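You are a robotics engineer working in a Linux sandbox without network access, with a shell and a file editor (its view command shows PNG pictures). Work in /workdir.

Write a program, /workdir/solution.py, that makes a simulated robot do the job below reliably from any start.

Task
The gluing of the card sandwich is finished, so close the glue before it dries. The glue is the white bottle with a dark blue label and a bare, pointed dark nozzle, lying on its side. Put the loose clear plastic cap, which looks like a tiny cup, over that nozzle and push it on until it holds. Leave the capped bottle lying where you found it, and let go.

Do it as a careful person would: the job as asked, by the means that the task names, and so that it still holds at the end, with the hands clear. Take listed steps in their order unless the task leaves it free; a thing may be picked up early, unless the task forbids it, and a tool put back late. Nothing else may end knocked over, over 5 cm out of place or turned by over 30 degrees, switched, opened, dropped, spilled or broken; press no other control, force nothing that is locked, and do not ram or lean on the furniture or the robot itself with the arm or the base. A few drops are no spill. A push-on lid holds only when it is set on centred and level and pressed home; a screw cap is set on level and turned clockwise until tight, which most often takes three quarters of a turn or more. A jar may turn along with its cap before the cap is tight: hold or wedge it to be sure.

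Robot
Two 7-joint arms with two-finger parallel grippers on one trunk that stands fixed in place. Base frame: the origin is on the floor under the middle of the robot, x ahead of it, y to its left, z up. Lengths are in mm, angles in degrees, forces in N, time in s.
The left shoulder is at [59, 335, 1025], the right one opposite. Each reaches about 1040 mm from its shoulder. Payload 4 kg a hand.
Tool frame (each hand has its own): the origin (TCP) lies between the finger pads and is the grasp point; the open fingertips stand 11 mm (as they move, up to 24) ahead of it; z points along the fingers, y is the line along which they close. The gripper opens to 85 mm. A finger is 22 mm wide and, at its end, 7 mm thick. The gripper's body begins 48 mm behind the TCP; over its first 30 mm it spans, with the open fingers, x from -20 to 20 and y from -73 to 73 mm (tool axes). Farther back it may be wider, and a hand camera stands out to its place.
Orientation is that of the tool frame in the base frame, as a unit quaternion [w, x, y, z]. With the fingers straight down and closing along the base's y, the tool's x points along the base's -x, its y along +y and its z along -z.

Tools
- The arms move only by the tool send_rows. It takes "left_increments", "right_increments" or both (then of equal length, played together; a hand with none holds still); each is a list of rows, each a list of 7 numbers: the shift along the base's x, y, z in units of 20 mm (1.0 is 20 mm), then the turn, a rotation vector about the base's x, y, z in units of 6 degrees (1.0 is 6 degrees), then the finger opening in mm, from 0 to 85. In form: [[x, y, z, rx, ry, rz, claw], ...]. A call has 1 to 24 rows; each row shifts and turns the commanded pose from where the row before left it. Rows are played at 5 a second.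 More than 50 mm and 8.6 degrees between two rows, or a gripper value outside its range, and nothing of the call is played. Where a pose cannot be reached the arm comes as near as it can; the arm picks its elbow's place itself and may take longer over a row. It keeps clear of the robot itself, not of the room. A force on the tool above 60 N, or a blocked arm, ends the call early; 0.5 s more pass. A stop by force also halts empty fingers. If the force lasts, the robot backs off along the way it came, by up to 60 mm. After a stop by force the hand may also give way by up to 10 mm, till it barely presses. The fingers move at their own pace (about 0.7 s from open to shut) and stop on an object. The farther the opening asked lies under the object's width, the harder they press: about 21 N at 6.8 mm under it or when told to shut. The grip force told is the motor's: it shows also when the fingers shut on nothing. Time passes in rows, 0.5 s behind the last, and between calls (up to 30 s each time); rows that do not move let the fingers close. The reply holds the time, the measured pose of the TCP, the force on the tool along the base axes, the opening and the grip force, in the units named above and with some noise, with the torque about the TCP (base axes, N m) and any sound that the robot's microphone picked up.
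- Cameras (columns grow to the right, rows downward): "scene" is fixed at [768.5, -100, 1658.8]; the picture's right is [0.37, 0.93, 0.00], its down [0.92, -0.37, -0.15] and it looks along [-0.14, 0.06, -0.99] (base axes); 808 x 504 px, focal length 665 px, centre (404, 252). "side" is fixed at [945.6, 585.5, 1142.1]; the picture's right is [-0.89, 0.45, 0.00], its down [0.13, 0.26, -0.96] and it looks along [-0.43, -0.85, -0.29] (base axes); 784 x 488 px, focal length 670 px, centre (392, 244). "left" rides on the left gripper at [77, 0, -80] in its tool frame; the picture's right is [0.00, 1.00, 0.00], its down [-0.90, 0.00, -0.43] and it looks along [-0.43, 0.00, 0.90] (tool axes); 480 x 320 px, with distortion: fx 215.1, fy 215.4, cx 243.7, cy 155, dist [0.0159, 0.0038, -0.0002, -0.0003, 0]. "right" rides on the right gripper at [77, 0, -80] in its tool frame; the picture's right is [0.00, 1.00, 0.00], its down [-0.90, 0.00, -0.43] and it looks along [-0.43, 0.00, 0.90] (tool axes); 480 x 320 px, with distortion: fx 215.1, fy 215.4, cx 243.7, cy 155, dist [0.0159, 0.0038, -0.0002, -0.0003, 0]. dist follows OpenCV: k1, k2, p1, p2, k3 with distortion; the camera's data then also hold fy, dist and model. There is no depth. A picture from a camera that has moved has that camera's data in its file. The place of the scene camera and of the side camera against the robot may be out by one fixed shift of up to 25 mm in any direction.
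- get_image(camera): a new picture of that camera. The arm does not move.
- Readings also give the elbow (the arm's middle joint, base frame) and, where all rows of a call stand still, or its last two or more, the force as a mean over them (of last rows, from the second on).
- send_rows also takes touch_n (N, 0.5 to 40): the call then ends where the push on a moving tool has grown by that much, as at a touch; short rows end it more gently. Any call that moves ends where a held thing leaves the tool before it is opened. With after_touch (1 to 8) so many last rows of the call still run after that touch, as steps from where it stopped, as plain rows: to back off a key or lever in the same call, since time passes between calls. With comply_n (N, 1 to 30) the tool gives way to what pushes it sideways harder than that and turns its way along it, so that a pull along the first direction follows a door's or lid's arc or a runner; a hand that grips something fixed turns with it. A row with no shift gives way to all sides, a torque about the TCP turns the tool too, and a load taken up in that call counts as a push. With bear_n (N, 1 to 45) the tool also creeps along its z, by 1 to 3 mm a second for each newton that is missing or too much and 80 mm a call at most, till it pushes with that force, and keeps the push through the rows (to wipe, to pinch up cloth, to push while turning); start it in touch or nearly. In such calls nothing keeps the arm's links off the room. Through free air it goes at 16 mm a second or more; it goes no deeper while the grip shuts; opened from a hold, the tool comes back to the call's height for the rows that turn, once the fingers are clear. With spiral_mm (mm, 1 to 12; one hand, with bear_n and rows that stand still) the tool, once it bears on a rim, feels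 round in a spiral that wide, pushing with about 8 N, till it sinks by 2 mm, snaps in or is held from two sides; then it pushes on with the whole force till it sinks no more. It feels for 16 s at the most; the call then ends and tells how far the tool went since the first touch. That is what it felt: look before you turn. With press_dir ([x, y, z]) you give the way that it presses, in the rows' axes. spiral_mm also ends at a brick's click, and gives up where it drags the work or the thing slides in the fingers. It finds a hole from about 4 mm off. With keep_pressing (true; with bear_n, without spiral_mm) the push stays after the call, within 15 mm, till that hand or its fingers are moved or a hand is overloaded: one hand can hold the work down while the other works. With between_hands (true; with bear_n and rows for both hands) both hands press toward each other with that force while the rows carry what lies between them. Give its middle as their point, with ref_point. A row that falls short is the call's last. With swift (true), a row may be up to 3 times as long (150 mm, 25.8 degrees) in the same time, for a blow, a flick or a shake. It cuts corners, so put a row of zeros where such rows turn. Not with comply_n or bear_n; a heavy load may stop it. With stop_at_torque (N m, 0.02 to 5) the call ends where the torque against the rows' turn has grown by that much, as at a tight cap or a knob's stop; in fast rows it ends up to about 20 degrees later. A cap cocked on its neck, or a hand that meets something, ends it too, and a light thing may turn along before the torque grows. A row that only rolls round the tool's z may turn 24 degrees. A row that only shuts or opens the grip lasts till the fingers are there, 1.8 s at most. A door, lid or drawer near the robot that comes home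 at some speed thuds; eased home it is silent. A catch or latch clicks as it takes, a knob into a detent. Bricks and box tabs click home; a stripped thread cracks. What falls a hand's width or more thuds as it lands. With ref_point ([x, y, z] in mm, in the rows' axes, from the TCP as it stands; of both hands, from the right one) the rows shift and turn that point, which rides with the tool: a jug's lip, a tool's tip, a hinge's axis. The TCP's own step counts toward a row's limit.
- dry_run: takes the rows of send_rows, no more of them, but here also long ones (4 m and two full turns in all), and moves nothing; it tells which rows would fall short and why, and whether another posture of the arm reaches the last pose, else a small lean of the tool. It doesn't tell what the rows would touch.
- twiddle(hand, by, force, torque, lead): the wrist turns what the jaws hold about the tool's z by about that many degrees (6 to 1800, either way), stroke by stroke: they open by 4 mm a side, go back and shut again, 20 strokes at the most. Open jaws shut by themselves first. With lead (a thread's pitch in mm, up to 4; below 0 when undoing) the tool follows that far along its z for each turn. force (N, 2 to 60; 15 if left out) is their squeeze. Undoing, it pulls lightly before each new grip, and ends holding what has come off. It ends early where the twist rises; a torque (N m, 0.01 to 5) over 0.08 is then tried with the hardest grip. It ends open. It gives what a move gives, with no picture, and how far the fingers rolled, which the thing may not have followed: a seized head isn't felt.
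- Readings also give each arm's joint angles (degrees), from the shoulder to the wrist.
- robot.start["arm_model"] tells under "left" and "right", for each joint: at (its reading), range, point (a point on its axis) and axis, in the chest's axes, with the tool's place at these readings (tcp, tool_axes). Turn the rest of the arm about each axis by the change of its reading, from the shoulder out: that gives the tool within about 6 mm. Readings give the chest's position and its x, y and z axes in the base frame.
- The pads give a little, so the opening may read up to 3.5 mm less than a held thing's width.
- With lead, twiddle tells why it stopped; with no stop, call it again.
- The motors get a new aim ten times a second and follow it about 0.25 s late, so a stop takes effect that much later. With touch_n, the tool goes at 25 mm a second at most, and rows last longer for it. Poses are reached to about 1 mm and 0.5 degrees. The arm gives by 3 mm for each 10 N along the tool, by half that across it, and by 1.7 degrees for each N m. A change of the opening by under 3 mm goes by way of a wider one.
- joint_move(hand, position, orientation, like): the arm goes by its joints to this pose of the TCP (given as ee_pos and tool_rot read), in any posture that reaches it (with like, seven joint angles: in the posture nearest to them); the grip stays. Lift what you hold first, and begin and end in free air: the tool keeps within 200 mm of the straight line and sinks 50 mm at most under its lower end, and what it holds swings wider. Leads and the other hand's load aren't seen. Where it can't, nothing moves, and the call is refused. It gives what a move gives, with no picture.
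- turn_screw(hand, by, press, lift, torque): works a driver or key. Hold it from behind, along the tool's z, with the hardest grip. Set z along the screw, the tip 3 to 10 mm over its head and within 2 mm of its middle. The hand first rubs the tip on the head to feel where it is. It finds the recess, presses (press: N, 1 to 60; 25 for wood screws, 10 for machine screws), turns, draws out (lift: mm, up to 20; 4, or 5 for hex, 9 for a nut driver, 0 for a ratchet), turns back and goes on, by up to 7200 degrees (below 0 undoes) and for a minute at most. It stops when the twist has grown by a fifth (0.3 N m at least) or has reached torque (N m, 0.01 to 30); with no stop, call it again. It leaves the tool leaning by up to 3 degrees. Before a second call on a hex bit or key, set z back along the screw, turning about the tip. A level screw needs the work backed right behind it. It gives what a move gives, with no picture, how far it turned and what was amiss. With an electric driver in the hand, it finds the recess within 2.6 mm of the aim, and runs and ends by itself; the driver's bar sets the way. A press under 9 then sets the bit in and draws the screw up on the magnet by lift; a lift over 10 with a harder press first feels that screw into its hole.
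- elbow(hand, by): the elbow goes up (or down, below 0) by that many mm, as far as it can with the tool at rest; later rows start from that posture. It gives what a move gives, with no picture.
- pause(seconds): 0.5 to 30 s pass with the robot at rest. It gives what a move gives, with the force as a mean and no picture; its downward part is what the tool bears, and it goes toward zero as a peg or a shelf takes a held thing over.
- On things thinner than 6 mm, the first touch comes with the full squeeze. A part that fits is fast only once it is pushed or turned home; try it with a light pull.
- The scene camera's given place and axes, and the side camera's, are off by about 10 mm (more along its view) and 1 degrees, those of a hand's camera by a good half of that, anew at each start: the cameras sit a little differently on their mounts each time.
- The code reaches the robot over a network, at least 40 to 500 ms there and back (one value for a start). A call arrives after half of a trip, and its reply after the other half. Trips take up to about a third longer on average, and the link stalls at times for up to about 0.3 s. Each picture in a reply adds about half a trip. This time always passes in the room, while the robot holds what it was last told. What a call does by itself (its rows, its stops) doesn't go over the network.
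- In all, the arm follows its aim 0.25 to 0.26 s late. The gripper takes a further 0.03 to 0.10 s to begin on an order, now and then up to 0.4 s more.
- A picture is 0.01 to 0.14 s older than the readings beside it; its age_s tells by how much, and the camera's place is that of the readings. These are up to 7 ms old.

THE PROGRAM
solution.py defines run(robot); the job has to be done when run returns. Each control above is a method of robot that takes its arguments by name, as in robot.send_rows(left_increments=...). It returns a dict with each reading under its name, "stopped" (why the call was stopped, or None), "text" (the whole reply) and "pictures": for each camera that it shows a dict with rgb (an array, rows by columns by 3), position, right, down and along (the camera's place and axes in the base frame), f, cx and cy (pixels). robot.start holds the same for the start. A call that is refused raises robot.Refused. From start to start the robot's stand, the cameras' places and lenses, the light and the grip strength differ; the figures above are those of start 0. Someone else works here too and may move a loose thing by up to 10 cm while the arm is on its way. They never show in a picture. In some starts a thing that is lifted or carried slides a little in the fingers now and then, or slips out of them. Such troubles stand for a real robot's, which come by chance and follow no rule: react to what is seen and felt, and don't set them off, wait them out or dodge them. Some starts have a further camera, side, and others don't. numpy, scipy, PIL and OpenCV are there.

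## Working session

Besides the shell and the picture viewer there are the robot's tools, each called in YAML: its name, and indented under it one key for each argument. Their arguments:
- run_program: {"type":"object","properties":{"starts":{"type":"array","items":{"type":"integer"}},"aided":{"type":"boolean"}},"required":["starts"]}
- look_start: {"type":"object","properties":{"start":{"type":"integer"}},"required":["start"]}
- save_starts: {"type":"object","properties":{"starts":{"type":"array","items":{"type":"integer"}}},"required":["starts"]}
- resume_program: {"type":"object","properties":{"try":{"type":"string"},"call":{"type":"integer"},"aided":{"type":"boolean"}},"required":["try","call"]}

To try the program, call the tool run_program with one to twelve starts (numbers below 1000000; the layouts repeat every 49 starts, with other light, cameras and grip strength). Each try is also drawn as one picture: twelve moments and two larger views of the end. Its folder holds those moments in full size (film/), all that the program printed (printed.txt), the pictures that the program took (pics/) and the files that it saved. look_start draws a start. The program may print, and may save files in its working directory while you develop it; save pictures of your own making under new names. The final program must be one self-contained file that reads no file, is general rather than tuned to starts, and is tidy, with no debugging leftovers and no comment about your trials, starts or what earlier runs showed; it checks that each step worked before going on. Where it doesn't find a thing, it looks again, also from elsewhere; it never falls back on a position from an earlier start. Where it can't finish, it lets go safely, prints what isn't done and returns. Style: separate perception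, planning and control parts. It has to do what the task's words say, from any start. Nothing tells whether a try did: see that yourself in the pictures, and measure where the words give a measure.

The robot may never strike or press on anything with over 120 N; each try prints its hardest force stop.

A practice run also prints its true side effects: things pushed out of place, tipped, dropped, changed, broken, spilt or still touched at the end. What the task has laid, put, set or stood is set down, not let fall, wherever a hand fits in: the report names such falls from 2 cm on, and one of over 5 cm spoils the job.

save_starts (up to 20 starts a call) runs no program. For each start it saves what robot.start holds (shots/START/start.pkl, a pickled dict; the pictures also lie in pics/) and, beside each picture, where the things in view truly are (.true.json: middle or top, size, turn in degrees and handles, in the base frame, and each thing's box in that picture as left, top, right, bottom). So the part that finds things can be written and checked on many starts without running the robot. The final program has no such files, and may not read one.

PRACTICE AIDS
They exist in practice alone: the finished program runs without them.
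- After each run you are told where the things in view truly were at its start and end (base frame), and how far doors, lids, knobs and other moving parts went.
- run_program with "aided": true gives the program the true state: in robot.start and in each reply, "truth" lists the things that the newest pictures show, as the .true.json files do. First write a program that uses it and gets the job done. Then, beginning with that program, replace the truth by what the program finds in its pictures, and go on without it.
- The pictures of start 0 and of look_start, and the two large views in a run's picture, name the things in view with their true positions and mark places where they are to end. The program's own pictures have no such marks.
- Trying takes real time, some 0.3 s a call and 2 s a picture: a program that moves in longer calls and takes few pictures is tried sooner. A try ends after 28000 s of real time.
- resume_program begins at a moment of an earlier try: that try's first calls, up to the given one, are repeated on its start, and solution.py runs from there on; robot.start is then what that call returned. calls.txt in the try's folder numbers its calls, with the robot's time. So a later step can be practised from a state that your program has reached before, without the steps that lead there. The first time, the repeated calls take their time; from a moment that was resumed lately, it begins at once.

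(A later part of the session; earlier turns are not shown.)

```bash
cd /workdir && cat src/e_task.py; cat dev/wrap.py dev/mk.sh dev/ed.py dev/lg.py dev/load.py; ls; ls runs | tail -40
```

```text
# =============================================================================
# The job
# =============================================================================

ATTEMPTS = 14
GLIMPSED, SEEN, SEEN_SHARPLY = 0.33, 0.42, 0.68     # outline scores
CAP_GRIP = 32.0                                     # the opening asked round the cap
WORK_AREA = np.array([550.0, 0.0, 0.0]), 520.0       # the middle and radius of what is searched
ENTRY_GAP = 7.0                                     # where the cap is centred on the collar


class Item:
    """The bottle or the cap, and what is known of it."""

    def __init__(self, shape):
        self.shape, self.name = shape, shape.name
        self.hand = None        # the hand that deals with it
        self.place = None       # the Body where it was last known to be
        self.hold = None        # the Body in that hand's frame, while it is held
        self.home = None        # the Body where it lay when it was first taken


class Job:
    def __init__(self, robot):
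        self.link = Link(robot)
        self.hands = [Hand(self.link, "left"), Hand(self.link, "right")]
        self.items = self.cap, self.bottle = Item(CAP), Item(BOTTLE)
        self.table = -np.inf
        self.overviews = []
        self.capped = self.returned = False

    def do(self):
        """Work through the steps; after a trouble, go on from what is then in hand."""
        for _ in range(ATTEMPTS):
            try:
                self.check_grips()
                if not self.cap.hand:
                    self.survey()
                if not self.capped:
                    self.fetch_cap()
                    self.fetch_bottle()
                    self.join()
                self.put_back()
                return
            except Trouble as trouble:
                print(f"Trouble: {trouble}.")

    # ---- moving about -------------------------------------------------------

    def check_grips(self):
        for item in self.items:
            if item.hold:
                item.place = to_base(item.hand.pose, item.hold)
                if not item.hand.loaded:
                    item.hold = None
                    raise Trouble(f"the {item.name} is not between the fingers")

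    def lying(self):
        """The things that rest on the table on their own."""
        loose = [self.bottle] if self.capped else self.items
        return [item for item in loose if item.place and not item.hold]

    def route(self, hand, pose, then=()):
        """A route to a pose that the arm can follow, and go on from as given; or None."""
        load = [item for item in self.items if item.hold and item.hand is hand]
        balls = np.vstack([hand_balls(hand.opening)] + [body_balls(i.shape, i.hold) for i in load])
        things = [item.place.centre for item in self.lying()]
        routes = plan_routes(hand.pose, pose, balls, self.table, things, self.bottle in load)
        return next((route for route in routes if hand.can_follow([*route, *then])), None)

    def travel(self, hand, route):
        try:
            hand.move(route, CARRY if hand.loaded else TRAVEL)
        finally:
            self.check_grips()

    def go(self, hand, poses):
        """Go to the first of some poses that can be reached; tells whether one could."""
        route = next(filter(None, (self.route(hand, pose) for pose in poses)), None)
        if route:
            self.travel(hand, route)
        return bool(route)

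    def make_room(self, hand, place):
        """Move the other hand to its own side of a place where this one is to work."""
        other, = (each for each in self.hands if each is not hand)
        lacking = 230 - (other.pose.pos - place) @ other.arm.aside
        if lacking > 10:
            self.go(other, [shifted(other.pose, share * (lacking + 30) * other.arm.aside)
                            for share in (1, 0.7, 0.4)])

    # ---- finding things -----------------------------------------------------

    def look_from(self, hands, poses):
        for hand, pose in zip(hands, poses):
            self.make_room(hand, pose.pos)
            self.go(hand, [pose])
        return [hand.look() for hand in hands]

    def survey(self):
        """Measure the table's height, find both things, and give each to a hand."""
        for poses in zip(*(plan_lookouts(hand.arm) for hand in self.hands)):
            self.overviews = self.look_from(self.hands, poses)
            height, match = find_table(*self.overviews)
            if match > 0.25:
                break
        else:
            raise Trouble("the table top was not made out")
        self.table = height
        self.search(self.bottle)
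        self.search(self.cap)
        cap_is_left = self.cap.place.centre[1] > self.bottle.place.centre[1]
        self.cap.hand, self.bottle.hand = self.hands if cap_is_left else self.hands[::-1]
        self.overviews = []

    def far_views(self, hands):
        """Sets of views of the whole work area, each from somewhere else."""
        yield self.overviews
        for poses in zip(*(plan_lookouts(hand.arm) for hand in hands)):
            yield self.look_from(hands, poses)
        yield [View(self.link.picture("scene"))]

    def likely_places(self, item, hands):
        if item.place:
            yield level(item.place.centre) + (self.table + REST_HEIGHT) * UP
        for views in self.far_views(hands):
            found = [(-score, body.centre) for view in views
                     for body, score in find_resting(view, item.shape, self.table, *WORK_AREA)]
            yield from (place for cost, place in cheapest(found, 6) if -cost > GLIMPSED)

    def search(self, item):
        """Look at one likely place after another from close by, till the thing is seen."""
        hands, tried = [item.hand] if item.hand else self.hands, []
        for hand in hands:
            if hand.opening < WIDE_OPEN:
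                self.draw_back(hand)
        for place in self.likely_places(item, hands):
            if all(norm(place - other) > 50 for other in tried):
                tried.append(place)
                hand = min(hands, key=lambda each: norm(place - each.arm.shoulder))
                self.make_room(hand, place)
                if self.go(hand, plan_close_looks(hand.arm, place)) and self.sight(item, hand, place):
                    return
        raise Trouble(f"the {item.name} was not found")

    def sight(self, item, hand, near):
        """Update a thing's place from a new picture; tells whether it was seen."""
        found = find_resting(hand.look(), item.shape, self.table, near, 130)
        seen = bool(found) and found[0][1] > SEEN
        if seen:
            item.place = found[0][0]
            self.table += (item.place.centre[2] - REST_HEIGHT - self.table) / 2
        return seen

    # ---- taking and setting down --------------------------------------------

    def reach_over(self, item, plan):
        """Hover over a thing till it is seen to lie still there; returns the grasp to make."""
        hand = item.hand
        for _ in range(7):
            expected = item.place
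            others = [body_balls(i.shape, i.place) for i in self.lying() if i is not item]
            self.make_room(hand, expected.centre)
            for grasp in plan(expected, np.vstack([NO_BALLS] + others)):
                route = self.route(hand, hover(grasp.pose), then=[grasp.pose])
                if route:
                    break
            else:
                raise Trouble(f"the {item.name} cannot be reached")
            self.travel(hand, route)
            if not self.sight(item, hand, expected.centre):
                self.search(item)
            elif agree(expected, item.place, 5, 5):
                return grasp._replace(pose=carried(grasp.pose, expected, item.place))
        raise Trouble(f"the {item.name} does not lie still")

    def take(self, item, plan):
        """Grip a thing where it rests; `plan` gives the grasps for its place and obstacles."""
        hand = item.hand
        if item.home or hand.opening < WIDE_OPEN:
            self.search(item)
        grasp = self.reach_over(item, plan)
        hand.set_opening(grasp.opening)
        hand.follow([hover(grasp.pose, 35), grasp.pose], APPROACH, touch_n=4)
        if norm(hand.pose.pos - grasp.pose.pos) > 5:
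            raise Trouble(f"the fingers met something on their way to the {item.name}")
        if item is self.bottle:
            hand.grip_gently(2 * BOTTLE.radius)
        else:
            hand.set_opening(CAP_GRIP)
        if not hand.loaded:
            raise Trouble(f"the fingers missed the {item.name}")
        item.hold, item.home = grasp.hold, item.home or item.place
        return grasp

    def draw_back(self, hand):
        """Open the fingers, at first only as far as the table allows, and draw them back."""
        hand.set_opening(max(hand.opening, 50))
        hand.follow([hover(hand.pose, 60)], CARRY)
        hand.set_opening(WIDE_OPEN)

    def set_down(self, item, goals):
        """Lower a held thing onto the table at one of the (cost, body) goals, and let go."""
        hand = item.hand
        placings = [(extra, *hand.arm.placing(item.hold, goal, self.table - 3))
                    for extra, goal in goals]
        ranked = cheapest([(extra + cost, pose) for extra, cost, pose in placings], 6)
        if not self.go(hand, [shifted(pose, 14 * UP) for _, pose in ranked]):
            raise Trouble(f"the {item.name} cannot be set down as it is held")
        if not hand.feel(-30 * UP, 2):
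            raise Trouble(f"no table was felt under the {item.name}")
        hand.shift(UP)
        item.place, item.hold = to_base(hand.pose, item.hold), None
        self.draw_back(hand)

    def fetch_cap(self):
        """Take the cap from behind; one that lies awkwardly is first turned over."""
        cap, arm = self.cap, self.cap.hand.arm

        def plan(body, obstacles):
            table = body.centre[2] - REST_HEIGHT
            yield from plan_grasps(arm, cap_holds(), body, [(0, body)], table, obstacles)
            yield from plan_turnovers(arm, body, (cap.home or body).centre, table, obstacles)

        for _ in range(4):
            if cap.hold and fit_for_joining(cap.hold):
                return
            if cap.hold:
                self.set_down(cap, cap_rests(arm, cap.home.centre))
            self.take(cap, plan)
        raise Trouble("the cap was not turned the right way")

    def fetch_bottle(self):
        bottle = self.bottle

        def plan(body, obstacles):
            return plan_grasps(bottle.hand.arm, bottle_holds(), body, [(0, bottle.home or body)],
                               body.centre[2] - REST_HEIGHT, obstacles)

        if not bottle.hold:
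            self.take(bottle, plan)

    def measure_bottle(self):
        """See how the bottle now sits between the fingers."""
        bottle = self.bottle
        view = bottle.hand.look()
        body, score = find_held_bottle(view, to_base(view.tool, bottle.hold))
        if score > 0.2:
            bottle.place, bottle.hold = body, to_tool(view.tool, body)

    # ---- joining ------------------------------------------------------------

    def meetings(self):
        bottle, cap = self.bottle, self.cap
        meetings = plan_meetings(bottle.hand.arm, bottle.hold, cap.hand.arm, cap.hold,
                                 (bottle.home.centre, cap.home.centre), self.table)
        if not meetings:
            self.set_down(bottle, [(0, bottle.home)])
            raise Trouble("the hands cannot meet as they hold the things")
        return meetings

    def inspect_cap(self, waiting):
        """Measure the cap between the fingers against the bare table."""
        cap, measures = self.cap, []
        for pose in plan_inspections(cap.hand.arm, cap.hold, waiting, self.table):
            if self.go(cap.hand, [pose]):
                view = cap.hand.look()
                body, score = find_held_cap(view, to_base(view.tool, cap.hold))
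                measures.append((-score, to_tool(view.tool, body)))
                if score > SEEN_SHARPLY:
                    break
        clear = [hold for cost, hold in cheapest(measures, 1) if -cost > SEEN]
        cap.hold = clear[0] if clear else cap.hold
        if not (clear and fit_for_joining(cap.hold)):
            self.set_down(cap, cap_rests(cap.hand.arm, cap.home.centre))
            raise Trouble("the cap sat badly between the fingers")

    def bring_together(self):
        """Hold the bottle out, and the cap in line with it a little way off."""
        bottle, cap = self.bottle, self.cap
        for meeting in self.meetings():
            if self.route(cap.hand, meeting.cap_pose) and self.route(bottle.hand, meeting.bottle_pose):
                break
        else:
            raise Trouble("the hands cannot reach a place to meet")
        waiting = to_base(meeting.cap_pose, cap.hold)
        self.inspect_cap(waiting)
        presented = to_base(meeting.bottle_pose, bottle.hold)
        pose = meeting.bottle_pose
        for _ in range(3):
            if not self.go(bottle.hand, [pose]):
                raise Trouble("the bottle cannot be held out")
            self.measure_bottle()
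            if agree(bottle.place, presented, 12, 5):
                break
            pose = carried(bottle.hand.pose, bottle.place, presented)
        pose = carried(meeting.cap_pose, to_base(meeting.cap_pose, cap.hold),
                       cap_before(bottle.place, STAND_OFF))
        if not self.go(cap.hand, [pose]):
            raise Trouble("the cap cannot be brought before the nozzle")

    def centre_cap(self):
        """Bring the mouth just before the collar by sight; returns the gap between them."""
        bottle, cap = self.bottle, self.cap
        for tolerance in (0.5, 0.5, 0.5, 0.6, 0.8, 1.0, 1.3):
            view = cap.hand.look()
            held = to_base(view.tool, cap.hold)
            if not cap_stayed(view, held):
                raise Trouble("the cap has slid between the fingers")
            bottle.place, score = find_collar(view, bottle.place)
            if score < GLIMPSED:
                raise Trouble("the collar was not seen through the cap")
            bottle.hold = to_tool(bottle.hand.pose, bottle.place)
            goal = cap_before(bottle.place, ENTRY_GAP)
            miss = held.centre - goal.centre + CAP.half_length * (held.axis - goal.axis)
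            if norm(across(miss, goal.axis)) < tolerance and abs(miss @ goal.axis) < 3:
                return ENTRY_GAP - miss @ goal.axis
            cap.hand.move([carried(cap.hand.pose, held, goal)], APPROACH, touch_n=3)
        raise Trouble("the cap was not centred on the collar")

    def slide_on(self, gap):
        """Slide the cap over the collar till it rests on its seat."""
        hand, inward = self.cap.hand, -self.bottle.place.axis
        start = hand.pose.pos
        touched = hand.feel((gap + SEAT_DEPTH + 6) * inward, 2.5) or hand.feel(10 * inward, 2.5)
        self.check_grips()
        if not touched:
            raise Trouble("the cap did not come to its seat")
        if (hand.pose.pos - start) @ inward - gap < SEAT_DEPTH / 2:
            raise Trouble("the cap's rim caught on the collar")

    def press_home(self):
        """Press harder and harder till the cap snaps on, and try it with a pull."""
        hand, inward = self.cap.hand, -self.bottle.place.axis
        for force in (13, 18, 24):
            hand.feel((10 + 2.5 * force) * inward, force, APPROACH)
            self.check_grips()
            if self.link.heard_snap:
                break
        if not hand.feel(-25 * inward, 3 if self.link.heard_snap else 8):
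            raise Trouble("the cap does not hold")

    def join(self):
        bottle, cap = self.bottle, self.cap
        self.bring_together()
        waiting, gentle = cap.hand.pose, bottle.hand.opening
        self.link.heard_snap = False
        try:
            self.slide_on(self.centre_cap())
            bottle.hand.set_opening(gentle - 3.3)   # firmer only now that the nozzle is covered
            self.press_home()
            self.capped, cap.hold = True, None
            cap.hand.set_opening(56)
        finally:
            if bottle.hand.opening < gentle and not self.capped:
                bottle.hand.set_opening(gentle)
            out = (waiting.pos - cap.hand.pose.pos) @ bottle.place.axis
            cap.hand.shift(max(out, 0) * bottle.place.axis)
        self.draw_back(cap.hand)

    # ---- finishing ----------------------------------------------------------

    def put_back(self):
        """Lay the capped bottle where it was found, and see that it lies there."""
        bottle = self.bottle
        self.fetch_bottle()
        self.measure_bottle()
        self.make_room(bottle.hand, bottle.hand.pose.pos)
        self.set_down(bottle, [(0, bottle.home)])
        self.search(bottle)
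        self.returned = agree(bottle.place, bottle.home, 25, 15)
        if not self.returned:
            raise Trouble("the bottle did not stay in its place")

    def withdraw(self):
        """Set down whatever is still held, and take the hands clear."""
        for item in self.items:
            if item.hold:
                with contextlib.suppress(Trouble):
                    self.set_down(item, [(0, item.home)])
        for hand in self.hands:
            with contextlib.suppress(Trouble):
                if hand.loaded:
                    hand.feel(-70 * UP, 2)
                if hand.opening < WIDE_OPEN:
                    self.draw_back(hand)
                self.go(hand, [resting_pose(hand.arm), shifted(hand.pose, 100 * UP)])


def run(robot):
    job = Job(robot)
    job.do()
    job.withdraw()
    if not job.capped:
        print("Not done: the cap is not on the glue bottle.")
    elif not job.returned:
        print("Not done: the capped bottle was not seen lying where it was found.")
    else:
        print("Done: the glue is closed and lies where it was found.")


# ---- development logging ----
import pickle as _pk, time as _time, sys as _sys
np.set_printoptions(precision=1, suppress=True, linewidth=200)
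_LOG = open('log.txt', 'w'); _REC = []; _TRUTH = {}; _N = [0]; _PICS = {}
def _log(*a): print(*a, file=_LOG, flush=True)
def _f(v): return '(' + ' '.join(f'{x:.1f}' for x in v) + ')'
def _b(b): return _f(b.centre) + f' h{np.degrees(np.arctan2(b.axis[1], b.axis[0])):.0f} p{np.degrees(np.arcsin(np.clip(b.axis[2], -1, 1))):.0f}'
def _t(n):
    t = _TRUTH.get(n)
    return f"{_f(t['centre'])} y{t.get('yaw')} t{t.get('tilt')} #{t['n']}" if t else ''
def _where():
    f = _sys._getframe(); names = []
    while f:
        if isinstance(f.f_locals.get('self'), Job) and f.f_code.co_name not in ('do', 'go', 'travel', 'route', '<genexpr>'): names.append(f.f_code.co_name)
        f = f.f_back
    return '>'.join(names[::-1][-2:])
_call = Link.call
def _logged(self, tool, **kw):
    _N[0] += 1
    r = _call(self, tool, **kw)
    for t in r.get('truth') or []:
        if tool == 'get_image' and t['name'] in ('glue bottle', 'clear glue cap'): _TRUTH[t['name'].split()[-1]] = dict(t, n=_N[0])
    if tool == 'send_rows':
        h = 'left' if 'left_increments' in kw else 'right'; o = 'right' if h == 'left' else 'left'
        _log(f"{_N[0]} t{r['time']:.0f} {_where()} {h[0].upper()} n{len(kw[h + '_increments'])} {_f(r[h + '_ee_pos'])} F{_f(r[h + '_contact_force'])} ask{kw[h + '_increments'][-1][6]:.1f} w{r[h + '_grip_width']} g{r[h + '_grip_force']} og{r[o + '_grip_force']} j{[int(x) for x in r[h + '_joint angles'][3:]]}", kw.get('touch_n', ''), r['stopped'] or '', r.get('heard', ''), 'SHORT' if 'out of reach' in r['text'] else '')
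    elif tool == 'dry_run':
        if 'short' in r['text']: _log(_N[0], _where(), 'dry', r['text'][:150])
    elif tool == 'get_image':
        p = r['pictures'][kw['camera']]; p['n'] = _N[0]; _PICS[_N[0]] = p
    return r
Link.call = _logged
_vinit = View.__init__
def _vi(self, picture, mount=np.zeros(6), opening=None):
    _vinit(self, picture, mount, opening); self.src = (picture.get('n'), mount, opening)
View.__init__ = _vi
def _hook(name, show):
    fn = globals()[name]
    def g(*a, **k):
        t = _time.process_time(); r = fn(*a, **k); t = _time.process_time() - t
        if isinstance(a[0], View) and name != 'find_table':
            _REC.append(dict(fn=name, src=a[0].src, where=_where(), args=[x.name if isinstance(x, Shape) else tuple(x) if isinstance(x, tuple) else x for x in a[1:]], truth=dict(_TRUTH)))
        _log(f'  {_N[0]} {name} {t:.1f}s', show(r, *a))
        return r
    globals()[name] = g
_hook('find_mount', lambda r, *a: _f(r))
_hook('find_table', lambda r, *a: f'{r[0]:.1f} {r[1]:.2f}')
_hook('find_resting', lambda r, v, s, *a: s.name + ' ' + (f'{_b(r[0][0])} {r[0][1]:.2f} next ' + ' '.join(f'{x[1]:.2f}' for x in [y for y in r if not agree(y[0], r[0][0], 8, 20)][:2]) if r else 'none') + ' T' + _t(s.name))
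_hook('find_held_cap', lambda r, v, g: f'{_b(r[0])} {r[1]:.2f} slid{_f((r[0].centre - g.centre) @ frame(g.axis, v.tool.rot[:, 1]))} {angle(r[0].axis, g.axis):.1f} T' + _t('cap'))
_hook('find_held_bottle', lambda r, v, g: f'{_b(r[0])} {r[1]:.2f} slid{_f((r[0].centre - g.centre) @ frame(g.axis, v.tool.rot[:, 1]))} {angle(r[0].axis, g.axis):.1f} T' + _t('bottle'))
_hook('find_collar', lambda r, v, g: f'{_b(r[0])} {r[1]:.2f} moved{_f((r[0].centre - g.centre) @ frame(g.axis, UP))} T' + _t('bottle') + ' C' + _t('cap'))
_hook('cap_stayed', lambda r, *a: r)
_hook('plan_grasps', lambda r, *a: ' | '.join(f'{g.cost:.1f} o{g.opening} z{_f(g.pose.rot[:, 2])} ' + _b(g.hold) for g in r[:1]))
_hook('plan_meetings', lambda r, ba, bh, *a: ' | '.join(f'{m.cost:.1f} {_b(to_base(m.bottle_pose, bh))} zb{_f(m.bottle_pose.rot[:, 2])} zc{_f(m.cap_pose.rot[:, 2])}' for m in r[:1]))
_tinit = Trouble.__init__
Trouble.__init__ = lambda self, m: (_tinit(self, m), _log('!!', _where(), m))[0]
_run = run
def run(robot):
    try: _run(robot)
    finally: _pk.dump(dict(rec=_REC, pics=_PICS), open('rec.pkl', 'wb'))
cd /workdir
if [ "$1" = final ]; then cat src/*.py > solution.py; else cat src/*.py dev/wrap.py $@ > solution.py; fi
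python -m py_compile solution.py && rm -rf __pycache__ && wc -l solution.py
import glob
def rep(old,new,count=1):
    for f in sorted(glob.glob('/workdir/src/*.py')):
        s=open(f).read()
        if old in s:
            assert s.count(old)==count,(old,s.count(old))
            open(f,'w').write(s.replace(old,new)); return
    raise SystemExit('NOT FOUND: '+old)
def between(a,b,new):
    for f in sorted(glob.glob('/workdir/src/*.py')):
        s=open(f).read()
        if a in s:
            i=s.index(a); j=s.index(b,i+1) if b else len(s)
            open(f,'w').write(s[:i]+new+s[j:]); return
    raise SystemExit('NOT FOUND: '+a)
import sys,re,glob
pat=sys.argv[1]
for run in sys.argv[2:]:
    print('==',run)
    for l in open(f'/workdir/runs/{run.split("/")[-1]}/log.txt'):
        if re.search(pat,l):
            l=re.sub(r'; the commanded pose.*?(one|the tool \w+)|stopped in row |\(\w+ hand\): |\(1 is at the shoulder\)| by as much as was asked|the force on the tool |find_| \d+\.\ds| #\d+|hand would fall short','',l)
            if 'j' not in pat[-1:]: l=re.sub(r' j\[.*?\]','',l)
            print(l.replace('.0 ',' ').replace('.0)',')').strip()[:190])
import sys,glob,pickle,types
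sys.path.insert(0,'/workdir/dev')
from mont import montage
src=''.join(open(f).read() for f in sorted(glob.glob('/workdir/src/*.py')))
exec(compile(src,'sol','exec'),globals())
def overlay(view,lines,k=3,half=60,at=None,stretch=True):
    px=lines.pixel[0]; w=lines.weight[0]
    c=np.round(px[w>0.5].mean(0) if at is None else at)
    g=np.exp(view.light); p=cv2.getRectSubPix(g,(2*half+1,2*half+1),tuple(float(x) for x in c))
    lo,hi=np.percentile(p,[0.5,99.5]); p=np.clip((p-lo)/(hi-lo),0,1)**0.8*255
    im=cv2.cvtColor(cv2.resize(p.astype(np.uint8),None,fx=k,fy=k,interpolation=cv2.INTER_CUBIC),cv2.COLOR_GRAY2BGR)
    for q,ww in zip(px,w):
        if ww>0.5:
            u=(q-c+half+.5)*k-.5; cv2.circle(im,(int(round(u[0])),int(round(u[1]))),1,(0,0,255),-1)
    return im
def rec(run):
    d=pickle.load(open(f'/workdir/runs/{run}/rec.pkl','rb')); return d['rec'],d['pics']
def view_of(r,pics): n,m,o=r['src']; return View(pics[n],m,o)
def bgr(p): return np.ascontiguousarray(np.asarray(p['rgb'])[...,::-1])
dev
pics
runs
shots
solution.py
src
start0
v
003_start0
004_start2
005_start2
005_start4
006_start0
006_start2
007_start1
007_start10
007_start3
007_start5
007_start6
007_start7
007_start8
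007_start9
008_start0
009_start0
010_start0
011_start1
011_start2
011_start3
011_start5
011_start7
011_start8
012_start0
012_start10
012_start11
012_start12
012_start13
012_start14
012_start15
012_start16
012_start17
012_start4
012_start6
012_start9
```

```bash
cd /workdir && python dev/lg.py '!!|resting' 012_start0 | head -60; cat dev/t_rest.py dev/pics.py
```

```text
== 012_start0
8 resting bottle (588.5 240.9 778.3) h1 p0 0.29 next 0.29 0.28 T(791 -213 779) y155 t90
8 resting bottle (792.2 -212.5 778.2) h-113 p-0 0.64 next 0.32 0.32 T(791 -213 779) y155 t90
11 resting bottle (792 -213.2 779) h-115 p-0 0.56 next 0.27 0.25 T(791 -213 779) y155 t90
11 resting cap (819.9 102.1 778.9) h-161 p-90 0.66 next 0.55 0.52 T(820 100 779) y-90 t0
11 resting cap (826.1 103 779.1) h143 p-0 0.59 next 0.53 0.50 T(820 100 779) y-90 t0
14 resting cap (819.8 101.5 779.4) h157 p-90 0.81 next 0.65 0.39 T(820 100 779) y-90 t0
17 resting cap (820.1 100.9 779.5) h149 p-90 0.79 next 0.44 0.38 T(820 100 779) y-90 t0
23 resting bottle (790.6 -213.7 778.4) h-115 p-0 0.54 next 0.17 0.14 T(791 -213 779) y155 t90
!! join>bring_together the right hand was stopped: 24 the held thing left the tool
!! bring_together>check_grips the bottle is not between the fingers
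47 resting bottle (793.4 -147.6 778.5) h124 p-0 0.66 next 0.23 0.21 T(792 -147 779) y34 t90
50 resting bottle (792.9 -147.5 778.1) h125 p-0 0.57 next 0.23 0.21 T(792 -147 779) y34 t90
!! join>bring_together the left hand was stopped: 7 the held thing left the tool
!! bring_together>check_grips the cap is not between the fingers
74 resting cap (814.3 -49.1 777.6) h-37 p0 0.48 next 0.40 0.31 T(815 -52 780) y-34 t93
78 resting cap (919.1 -148 781.7) h158 p-90 0.29 next 0.25 0.23 T(815 -52 780) y-34 t93
82 resting cap (814.9 -50.6 778.3) h-38 p-0 0.66 next 0.62 0.41 T(815 -52 780) y-34 t93
86 resting cap (914.1 -144.6 782) h151 p-90 0.29 next 0.26 0.25 T(815 -52 780) y-34 t93
90 resting cap (815.1 -49.8 778.8) h-37 p0 0.68 next 0.65 0.48 T(815 -52 780) y-34 t93
94 resting cap (801.3 -42.1 777.8) h-61 p-90 0.27 next 0.21 0.20 T(815 -52 780) y-34 t93
98 resting cap (815 -50.3 778.9) h-38 p-0 0.68 next 0.63 0.45 T(815 -52 780) y-34 t93
102 resting cap (927 -132.7 783.8) h97 p-90 0.27 next 0.26 0.26 T(815 -52 780) y-34 t93
106 resting cap (815.3 -49.8 779.3) h-38 p-0 0.68 next 0.64 0.45 T(815 -52 780) y-34 t93
110 resting cap (921.7 -150.6 781.5) h161 p-90 0.33 next 0.32 0.23 T(815 -52 780) y-34 t93
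114 resting cap (815 -50.2 779.4) h-38 p0 0.69 next 0.63 0.55 T(815 -52 780) y-34 t93
118 resting cap (918.5 -146.6 783) h150 p-90 0.25 next 0.25 0.22 T(815 -52 780) y-34 t93
122 resting cap (815.1 -49.9 779.8) h-38 p0 0.69 next 0.63 0.46 T(815 -52 780) y-34 t93
126 resting cap (915.6 -153.7 783.6) h157 p-90 0.28 next 0.23 0.23 T(815 -52 780) y-34 t93
130 resting cap (815.1 -50.1 780.1) h-37 p0 0.68 next 0.63 0.45 T(815 -52 780) y-34 t93
!! take>reach_over the cap does not lie still
133 resting cap (815.4 -49.6 780.4) h-38 p0 0.70 next 0.62 0.41 T(815 -52 780) y-34 t93
137 resting cap (912.6 -127.8 784.9) h134 p-90 0.24 next 0.24 0.22 T(815 -52 780) y-34 t93
141 resting cap (815.3 -49.9 780.6) h-37 p0 0.70 next 0.60 0.42 T(815 -52 780) y-34 t93
145 resting cap (908.7 -148.8 780.7) h-29 p-90 0.25 next 0.22 0.22 T(815 -52 780) y-34 t93
149 resting cap (815.3 -49.8 780.8) h-37 p0 0.69 next 0.63 0.46 T(815 -52 780) y-34 t93
153 resting cap (913.2 -161.7 783.3) h148 p-90 0.23 next 0.23 0.22 T(815 -52 780) y-34 t93
157 resting cap (815.3 -49.9 781.1) h-37 p0 0.71 next 0.60 0.41 T(815 -52 780) y-34 t93
161 resting cap (913 -129.8 784.7) h144 p-90 0.26 next 0.25 0.25 T(815 -52 780) y-34 t93
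165 resting cap (815.8 -49.8 781.2) h-38 p0 0.70 next 0.63 0.48 T(815 -52 780) y-34 t93
169 resting cap (806.4 -46.7 785.4) h158 p-90 0.30 next 0.29 0.27 T(815 -52 780) y-34 t93
173 resting cap (815.2 -49.9 781.5) h-37 p0 0.70 next 0.61 0.43 T(815 -52 780) y-34 t93
177 resting cap (913.2 -151.8 784.7) h156 p-90 0.26 next 0.25 0.23 T(815 -52 780) y-34 t93
181 resting cap (815.2 -49.8 781.7) h-37 p0 0.72 next 0.64 0.47 T(815 -52 780) y-34 t93
185 resting cap (806.1 -46.3 783.8) h84 p-90 0.28 next 0.28 0.26 T(815 -52 780) y-34 t93
189 resting cap (815.4 -49.7 781.9) h-37 p0 0.73 next 0.62 0.44 T(815 -52 780) y-34 t93
!! take>reach_over the cap does not lie still
192 resting cap (815 -50 782) h-37 p0 0.73 next 0.62 0.44 T(815 -52 780) y-34 t93
196 resting cap (909.2 -153.5 785.6) h159 p-90 0.27 next 0.23 0.21 T(815 -52 780) y-34 t93
200 resting cap (815.3 -49.8 782.3) h-37 p0 0.71 next 0.60 0.53 T(815 -52 780) y-34 t93
204 resting cap (813 -53.6 785.5) h171 p-90 0.30 next 0.27 0.23 T(815 -52 780) y-34 t93
208 resting cap (814.9 -49.9 782.5) h-36 p0 0.74 next 0.61 0.43 T(815 -52 780) y-34 t93
212 resting cap (812.5 -53 785.9) h177 p-90 0.29 next 0.24 0.24 T(815 -52 780) y-34 t93
216 resting cap (815.2 -49.9 782.7) h-37 p0 0.74 next 0.63 0.59 T(815 -52 780) y-34 t93
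220 resting cap (908 -150.2 785.6) h173 p-90 0.25 next 0.25 0.24 T(815 -52 780) y-34 t93
224 resting cap (815.3 -49.7 782.8) h-37 p0 0.72 next 0.63 0.53 T(815 -52 780) y-34 t93
228 resting cap (906.9 -142.1 786.1) h175 p-90 0.28 next 0.26 0.22 T(815 -52 780) y-34 t93
232 resting cap (815.2 -49.7 783.1) h-37 p0 0.74 next 0.63 0.47 T(815 -52 780) y-34 t93
236 resting cap (811.2 -51.8 786.4) h163 p-90 0.30 next 0.27 0.22 T(815 -52 780) y-34 t93
240 resting cap (815.1 -50 783.2) h-37 p0 0.74 next 0.62 0.49 T(815 -52 780) y-34 t93
from load import *
import time
def fmt(v): return '('+' '.join(f'{x:4.1f}' for x in v)+')'
only=[a for a in sys.argv[1:] if a in('cap','bottle')]
for run in [a for a in sys.argv[1:] if 'start' in a]:
    R,P=rec(run.split('/')[-1])
    for r in R:
        if r['fn']!='find_resting' or (only and r['args'][0] not in only): continue
        v=view_of(r,P); sh=CAP if r['args'][0]=='cap' else BOTTLE
        T=r['truth'][sh.name]; c=np.array(T['centre'])
        t=time.time(); F=find_resting(v,sh,*r['args'][1:]); t=time.time()-t
        def ok(b): 
            if norm(b.centre-c)>10: return False
            if T.get('tilt',0)<20: return b.axis[2]<-.9
            if T['tilt']>160: return b.axis[2]>.9
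            return abs(b.axis[2])<.3
        good=[f for f in F if ok(f[0])]; bad=[f for f in F if not ok(f[0]) or not agree(f[0],good[0][0],10,25)]
        g=good[0][1] if good else 0; b=bad[0][1] if bad else 0
        if 'all' in sys.argv or g<0.5 or b>g-0.08:
            print(run[-9:],r['src'][0],sh.name,f'd{norm(v.eye-c):.0f} {t:.1f}s',(f'{g:.2f} {fmt(good[0][0].centre-c)}' if good else 'MISSED'),f'bad {b:.2f}@{norm(bad[0][0].centre-c):.0f}' if bad else '')
from load import *
ims=[];lab=[]
for a in sys.argv[1:]:
    if 'start' in a: R,P=rec(a); run=a; continue
    ims.append(bgr(P[int(a)])); lab.append(run[4:]+' #'+a)
cv2.imwrite('/workdir/v/m.png',montage(ims,3 if len(ims)!=4 else 2,1,lab))Traceback (most recent call last):
  File "/workdir/dev/lg.py", line 9, in <module>
    print(l.replace('.0 ',' ').replace('.0)',')').strip()[:190])
    ~~~~~^^^^^^^^^^^^^^^^^^^^^^^^^^^^^^^^^^^^^^^^^^^^^^^^^^^^^^^
BrokenPipeError: [Errno 32] Broken pipe
```

```bash
cd /workdir && sed -n '/^  74 find_rest/,/^  90 find_rest/p' runs/012_start0/log.txt | cut -c1-200; python dev/lg.py '!!|resting|plan_gr' 012_start9 | sed -n '10,32p'; python dev/pics.py 012_start0 74 78 82
```

```text
  74 find_resting 1.6s cap (814.3 -49.1 777.6) h-37 p0 0.48 next 0.40 0.31 T(815.0 -52.0 780.0) y-34.0 t93 #74
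  74 plan_grasps 0.0s 5.0 o64 z(0.6 -0.5 -0.6) (-1.3 0.0 13.5) h180 p50
76 t166 take>reach_over L n24 (760.9 -8.4 838.0) F(-0.5 -0.6 -0.1) ask85.0 w85.4 g0.1 og5.6 j[83, 12, -4, -154]    
77 t167 take>reach_over L n4 (759.8 -8.4 832.9) F(1.0 0.7 0.2) ask85.0 w85.4 g0.1 og5.3 j[84, -3, -6, -152]    
  78 find_resting 2.0s cap (919.1 -148.0 781.7) h158 p-90 0.29 next 0.25 0.23 T(815.0 -52.0 780.0) y-34.0 t93 #78
80 t176 reach_over>search L n24 (781.3 -29.4 868.7) F(0.0 -0.2 -0.4) ask85.0 w85.4 g0.0 og5.9 j[63, 52, 31, -50]    
81 t177 reach_over>search L n4 (783.8 -32.0 873.4) F(0.8 -0.6 0.0) ask85.0 w85.4 g0.1 og5.8 j[59, 55, 36, -31]    
  82 find_resting 1.8s cap (814.9 -50.6 778.3) h-38 p-0 0.66 next 0.62 0.41 T(815.0 -52.0 780.0) y-34.0 t93 #82
  82 plan_grasps 0.0s 4.9 o64 z(0.6 -0.5 -0.6) (-1.3 0.0 13.5) h180 p50
84 t186 take>reach_over L n24 (764.7 -11.6 837.4) F(0.0 -0.2 0.1) ask85.0 w85.4 g0.0 og5.9 j[81, 1, -2, -139]    
85 t187 take>reach_over L n4 (762.7 -8.7 833.6) F(0.4 -0.1 -0.3) ask85.0 w85.4 g0.0 og5.2 j[83, -6, -6, -146]    
  86 find_resting 2.4s cap (914.1 -144.6 782.0) h151 p-90 0.29 next 0.26 0.25 T(815.0 -52.0 780.0) y-34.0 t93 #86
88 t196 reach_over>search L n24 (782.3 -32.4 868.4) F(-0.5 0.4 -0.3) ask85.0 w85.4 g0.0 og5.6 j[63, 54, 32, -51]    
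89 t198 reach_over>search L n4 (784.4 -35.2 873.2) F(0.4 -0.1 -0.6) ask85.0 w85.4 g0.0 og6.0 j[59, 57, 36, -32]    
  90 find_resting 1.8s cap (815.1 -49.8 778.8) h-37 p0 0.68 next 0.65 0.48 T(815.0 -52.0 780.0) y-34.0 t93 #90
22 plan_grasps 0.5 o64 z(0.6 -0.2 -0.8) (-1.3 0 13.5) h180 p50
25 resting cap (870.3 149 780.5) h137 p-90 0.70 next 0.40 0.38 T(870 150 779) y-90 t0
28 plan_grasps 4 o64 z(0.4 0.1 -0.9) (-16.4 0 12.6) h180 p-15
31 resting bottle (839.8 -162.4 779) h-115 p-0 0.63 next 0.26 0.22 T(841 -163 779) y155 t90
!! join>bring_together the left hand was stopped: 9 the held thing left the tool
!! bring_together>check_grips the cap is not between the fingers
60 resting cap (870.3 156.9 778.3) h31 p90 0.74 next 0.54 0.45 T(870 158 779) y-58 t180
60 plan_grasps
60 plan_grasps 23.2 o64 z(0.9 -0.2 -0.5) (0 0 13) h0 p-30
63 resting cap (870.7 157.1 778.5) h133 p90 0.63 next 0.47 0.46 T(870 158 779) y-58 t180
78 resting cap (865 150.9 778.8) h18 p0 0.56 next 0.51 0.41 T(865 152 780) y18 t93
78 plan_grasps 3.6 o64 z(0.7 0.2 -0.6) (-1.3 0 13.5) h180 p50
82 resting cap (989.9 122.1 780.8) h166 p-90 0.28 next 0.28 0.28 T(865 152 780) y18 t93
86 resting cap (865.9 150.6 779.4) h20 p-0 0.63 next 0.55 0.38 T(865 152 780) y18 t93
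86 plan_grasps 3.6 o64 z(0.7 0.3 -0.6) (-1.3 0 13.5) h180 p50
90 resting cap (983.8 120 776.8) h-165 p-90 0.32 next 0.30 0.27 T(865 152 780) y18 t93
94 resting cap (866 150.3 779.8) h20 p-0 0.63 next 0.55 0.41 T(865 152 780) y18 t93
94 plan_grasps 3.6 o64 z(0.7 0.3 -0.6) (-1.3 0 13.5) h180 p50
98 resting cap (972.5 120 777.6) h7 p-90 0.29 next 0.28 0.27 T(865 152 780) y18 t93
102 resting cap (866 150.3 780.1) h20 p-0 0.63 next 0.56 0.33 T(865 152 780) y18 t93
102 plan_grasps 3.6 o64 z(0.7 0.3 -0.6) (-1.3 0 13.5) h180 p50
106 resting cap (964.5 127.6 783) h-143 p-90 0.36 next 0.29 0.27 T(865 152 780) y18 t93
110 resting cap (866 150.5 780.2) h19 p0 0.63 next 0.55 0.38 T(865 152 780) y18 t93
```

View /workdir/v/m.png

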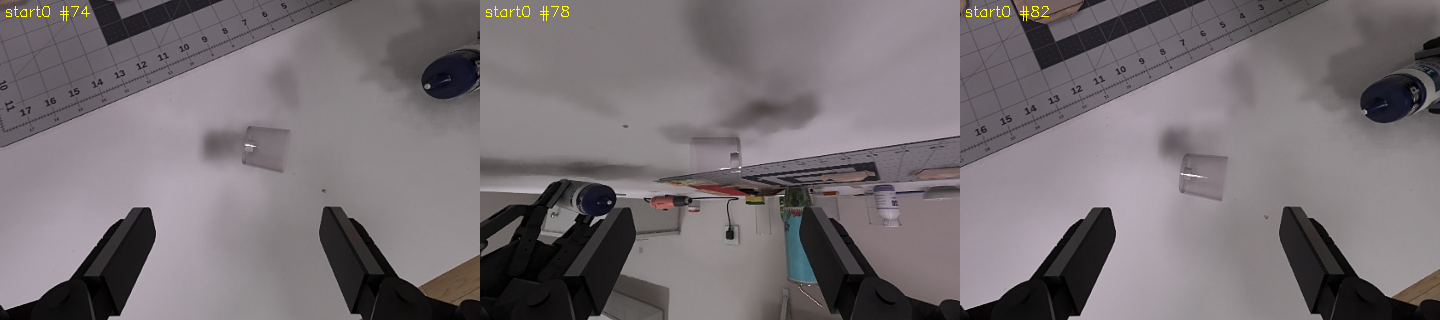

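```bash
cd /workdir && python dev/lg.py '!!|resting bottle|plan_gr|held_bottle|dry' 012_start12 | head -70
```

```text
== 012_start12
1 survey>look_from dry left : row 6, 7, 8, 9, 10, 11, 12, 13 (row 6: joint 7 at its end ; short by 12 mm and 17 degrees; anoth
5 survey>look_from dry right : row 6, 7, 8, 9, 10, 11, 12, 13 (row 6: joint 6, 7 at its end ; short by 19 mm and 6 degrees; an
16 plan_grasps 0.5 o64 z(0.6 -0.2 -0.8) (-1.3 0 13.5) h180 p50
22 plan_grasps 1.4 o64 z(0.2 0 -1) (-16.9 0 11.8) h180 p-8
39 join>bring_together dry right : row 6, 7, 8, 9, 10, 11, 12 (row 6: joint 7 at its end ; short by 6 mm and 18 degrees; another p
40 join>bring_together dry right : row 4, 5, 6, 7, 8, 9, 10, 11 (row 4: joint 4 at its end ; short by 3 mm and 12 degrees; another
41 join>bring_together dry right : row 6, 7, 8, 9, 10, 11 (row 6: joint 7 at its end ; short by 3 mm and 9 degrees; another postur
46 join>bring_together dry right : row 6, 7, 8, 9, 10, 11, 12 (row 6: joint 7 at its end ; short by 6 mm and 18 degrees; another p
47 join>bring_together dry right : row 4, 5, 6, 7, 8, 9, 10, 11 (row 4: joint 4 at its end ; short by 3 mm and 12 degrees; another
48 join>bring_together dry right : row 6, 7, 8, 9, 10, 11 (row 6: joint 7 at its end ; short by 3 mm and 9 degrees; another postur
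!! join>bring_together the right hand was stopped: 24 the held thing left the tool
!! bring_together>check_grips the bottle is not between the fingers
54 take>search dry right : row 9, 10 (row 9: joint 5, 7 at its end ; short by 3 mm and 8 degrees; another posture of the a
58 plan_grasps 7.8 o64 z(0.2 0.2 -1) (16.4 0 21.4) h0 p15
83 held_bottle (804.3 -71.8 803.8) h90 p8 0.78 slid(1.3 0.1 -0.5) 0 T(805 -71 803) y-8 t82
97 held_bottle (807.7 -85.7 800.6) h89 p7 0.64 slid(1.2 -0.5 -1) 0.2 T(808 -85 800) y-8 t83
98 put_back>set_down dry right : row 4, 5, 6, 7, 8, 9, 10, 11, 12 (row 4: joint 4 at its end ; short by 8 mm and 18 degrees; ano
99 put_back>set_down dry right : row 7, 8, 9, 10, 11, 12, 13, 14 (row 7: joint 7 at its end ; short by 7 mm and 18 degrees; anot
!! put_back>set_down the right hand was stopped: 15 the held thing left the tool
!! set_down>check_grips the bottle is not between the fingers
109 plan_grasps 4.9 o64 z(0.4 0.1 -0.9) (-16.9 0 14.8) h180 p-8
110 take>reach_over dry right : row 3, 4, 5, 6 (row 3: joint 7 at its end ; short by 19 mm and 16 degrees; another posture of t
131 held_bottle (849.7 -85.6 780.7) h126 p0 0.66 slid(-0.8 -0.1 -0.3) 0.3 T(849 -85 780) y57 t89
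132 put_back>set_down dry right : row 4, 5, 6, 7, 8, 9, 10 (row 4: joint 4 at its end ; short by 6 mm and 8 degrees; another post
133 put_back>set_down dry right : row 4, 5, 6, 7, 8, 9, 10, 11, 12, 13 (row 4: joint 4 at its end ; short by 6 mm and 15 degrees;
134 put_back>set_down dry right : row 5, 6, 7, 8, 9 (row 5: joint 5, 7 at its end ; short by 7 mm and 7 degrees; another posture
!! put_back>set_down the right hand was stopped: 8 the held thing left the tool
!! set_down>check_grips the bottle is not between the fingers
140 take>search dry right : row 6, 7 (row 6: joint 5, 7 at its end ; short by 0 mm and 8 degrees; another posture of the ar
144 plan_grasps 5.8 o64 z(0.4 0.1 -0.9) (-16.9 0 14.8) h180 p-8
145 take>reach_over dry right : row 3, 4, 5, 6, 7 (row 3: joint 7 at its end ; short by 7 mm and 14 degrees; another posture of
160 held_bottle (863.6 -80.9 780.3) h121 p1 0.62 slid(0.6 -0.2 0.3) 0.8 T(863 -80 780) y-150 t90
161 put_back>set_down dry right : row 4, 5, 6, 7, 8, 9, 10 (row 4: joint 4 at its end ; short by 6 mm and 8 degrees; another post
162 put_back>set_down dry right : row 3, 4, 5, 6, 7, 8, 9, 10, 11, 12, 13, 14 (row 3: joint 4 at its end ; short by 2 mm and 6 de
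163 put_back>set_down dry right : row 5, 6, 7, 8, 9 (row 5: joint 5, 7 at its end ; short by 5 mm and 4 degrees; another posture
!! put_back>set_down the right hand was stopped: 16 the held thing left the tool
!! set_down>check_grips the bottle is not between the fingers
169 take>search dry right : row 9, 10 (row 9: joint 5, 7 at its end ; short by 1 mm and 8 degrees; another posture of the a
173 plan_grasps 6.8 o64 z(0.4 -0 -0.9) (-16.9 0 19.2) h180 p8
174 take>reach_over dry right : row 2, 3, 4, 5, 6, 7, 8, 9 (row 2: joint 7 at its end ; short by 1 mm and 4 degrees; another po
189 held_bottle (873.8 -93.7 779.1) h62 p-9 0.49 slid(25.2 -0.1 -3.1) 9.8 T(863 -115 780) y154 t89
!! put_back>set_down the bottle cannot be set down as it is held
190 held_bottle (868.2 -103.1 782.2) h62 p-8 0.39 slid(-11.3 -0 1.5) 1.4 T(863 -115 780) y154 t89
!! put_back>set_down the bottle cannot be set down as it is held
191 held_bottle (870.3 -99.2 781.3) h62 p-9 0.37 slid(4.5 0 -0.4) 1 T(863 -115 780) y154 t89
!! put_back>set_down the bottle cannot be set down as it is held
192 held_bottle (874.4 -92.1 779.3) h61 p-10 0.47 slid(8.4 0.1 -0.7) 1.7 T(863 -115 780) y154 t89
!! put_back>set_down the bottle cannot be set down as it is held
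193 held_bottle (868.3 -102.2 783) h61 p-9 0.53 slid(-12.3 -0.1 1.6) 1.4 T(863 -115 780) y154 t89
!! put_back>set_down the bottle cannot be set down as it is held
194 held_bottle (870.8 -98.1 781.8) h61 p-10 0.50 slid(4.9 -0 -0.5) 1 T(863 -115 780) y154 t89
!! put_back>set_down the bottle cannot be set down as it is held
195 held_bottle (865.8 -106.2 784.5) h62 p-9 0.43 slid(-9.8 0.1 1.1) 1.5 T(863 -115 780) y154 t89
!! put_back>set_down the bottle cannot be set down as it is held
196 held_bottle (868.1 -102.3 783.4) h61 p-9 0.57 slid(4.6 -0 -0.4) 1 T(863 -115 780) y154 t89
!! put_back>set_down the bottle cannot be set down as it is held
197 held_bottle (867.7 -102.7 783.6) h61 p-9 0.58 slid(-0.5 0.1 0.1) 0 T(863 -115 780) y154 t89
!! put_back>set_down the bottle cannot be set down as it is held
198 held_bottle (867.4 -103.2 783.8) h61 p-9 0.58 slid(-0.6 -0 0.2) 0.1 T(863 -115 780) y154 t89
!! put_back>set_down the bottle cannot be set down as it is held
!! withdraw>set_down the bottle cannot be set down as it is held
!! withdraw>check_grips the bottle is not between the fingers
```

```bash
cd /workdir && python dev/lg.py '!!|resting bottle|plan_gr|held_bottle|dry|left the' 012_start15 | head -24; grep -c 'left the tool' runs/01[12]*/log.txt
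```

```text
== 012_start15
1 survey>look_from dry left : row 6, 7, 8, 9, 10, 11, 12, 13 (row 6: joint 7 at its end ; short by 14 mm and 16 degrees; anoth
5 survey>look_from dry right : row 6, 7, 8, 9, 10, 11, 12, 13 (row 6: joint 6, 7 at its end ; short by 22 mm and 8 degrees; an
16 plan_grasps 0.5 o64 z(0.6 -0.2 -0.8) (-1.3 0 13.5) h180 p50
22 plan_grasps 4 o64 z(0.4 0.1 -0.9) (-16.4 0 12.6) h180 p-15
31 join>bring_together dry right : row 4, 5, 6, 7, 8, 9, 10, 11, 12, 13 (row 4: joint 4 at its end ; short by 8 mm and 12 degrees;
32 join>bring_together dry right : row 3, 4, 5, 6, 7, 8, 9, 10, 11, 12, 13, 14, 15, 16 (row 3: joint 4 at its end ; short by 4 mm an
33 join>bring_together dry right : row 6, 7, 8, 9, 10, 11 (row 6: joint 7 at its end ; short by 3 mm and 5 degrees; another postur
38 join>bring_together dry right : row 4, 5, 6, 7, 8, 9, 10, 11, 12, 13 (row 4: joint 4 at its end ; short by 8 mm and 12 degrees;
39 join>bring_together dry right : row 3, 4, 5, 6, 7, 8, 9, 10, 11, 12, 13, 14, 15, 16 (row 3: joint 4 at its end ; short by 4 mm an
40 join>bring_together dry right : row 6, 7, 8, 9, 10, 11 (row 6: joint 7 at its end ; short by 3 mm and 5 degrees; another postur
43 t92 join>bring_together R n14 (842 -39.8 811.3) F(-0.1 -0.2 0) ask37.3 w37.1 g0 og26.7  14 the held thing left the tool
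!! join>bring_together the right hand was stopped: 14 the held thing left the tool
!! bring_together>check_grips the bottle is not between the fingers
49 take>search dry right : row 7, 8 (row 7: joint 5, 7 at its end ; short by 4 mm and 7 degrees; another posture of the ar
53 plan_grasps
!! take>reach_over the bottle cannot be reached
56 plan_grasps
!! take>reach_over the bottle cannot be reached
59 plan_grasps
!! take>reach_over the bottle cannot be reached
62 plan_grasps
!! take>reach_over the bottle cannot be reached
65 plan_grasps
runs/011_start1/log.txt:0
runs/011_start2/log.txt:0
runs/011_start3/log.txt:0
runs/011_start5/log.txt:0
runs/011_start7/log.txt:2
runs/011_start8/log.txt:4
runs/012_start0/log.txt:4
runs/012_start10/log.txt:0
runs/012_start11/log.txt:0
runs/012_start12/log.txt:8
runs/012_start13/log.txt:0
runs/012_start14/log.txt:0
runs/012_start15/log.txt:2
runs/012_start16/log.txt:0
runs/012_start17/log.txt:0
runs/012_start4/log.txt:0
runs/012_start6/log.txt:0
runs/012_start9/log.txt:4
```

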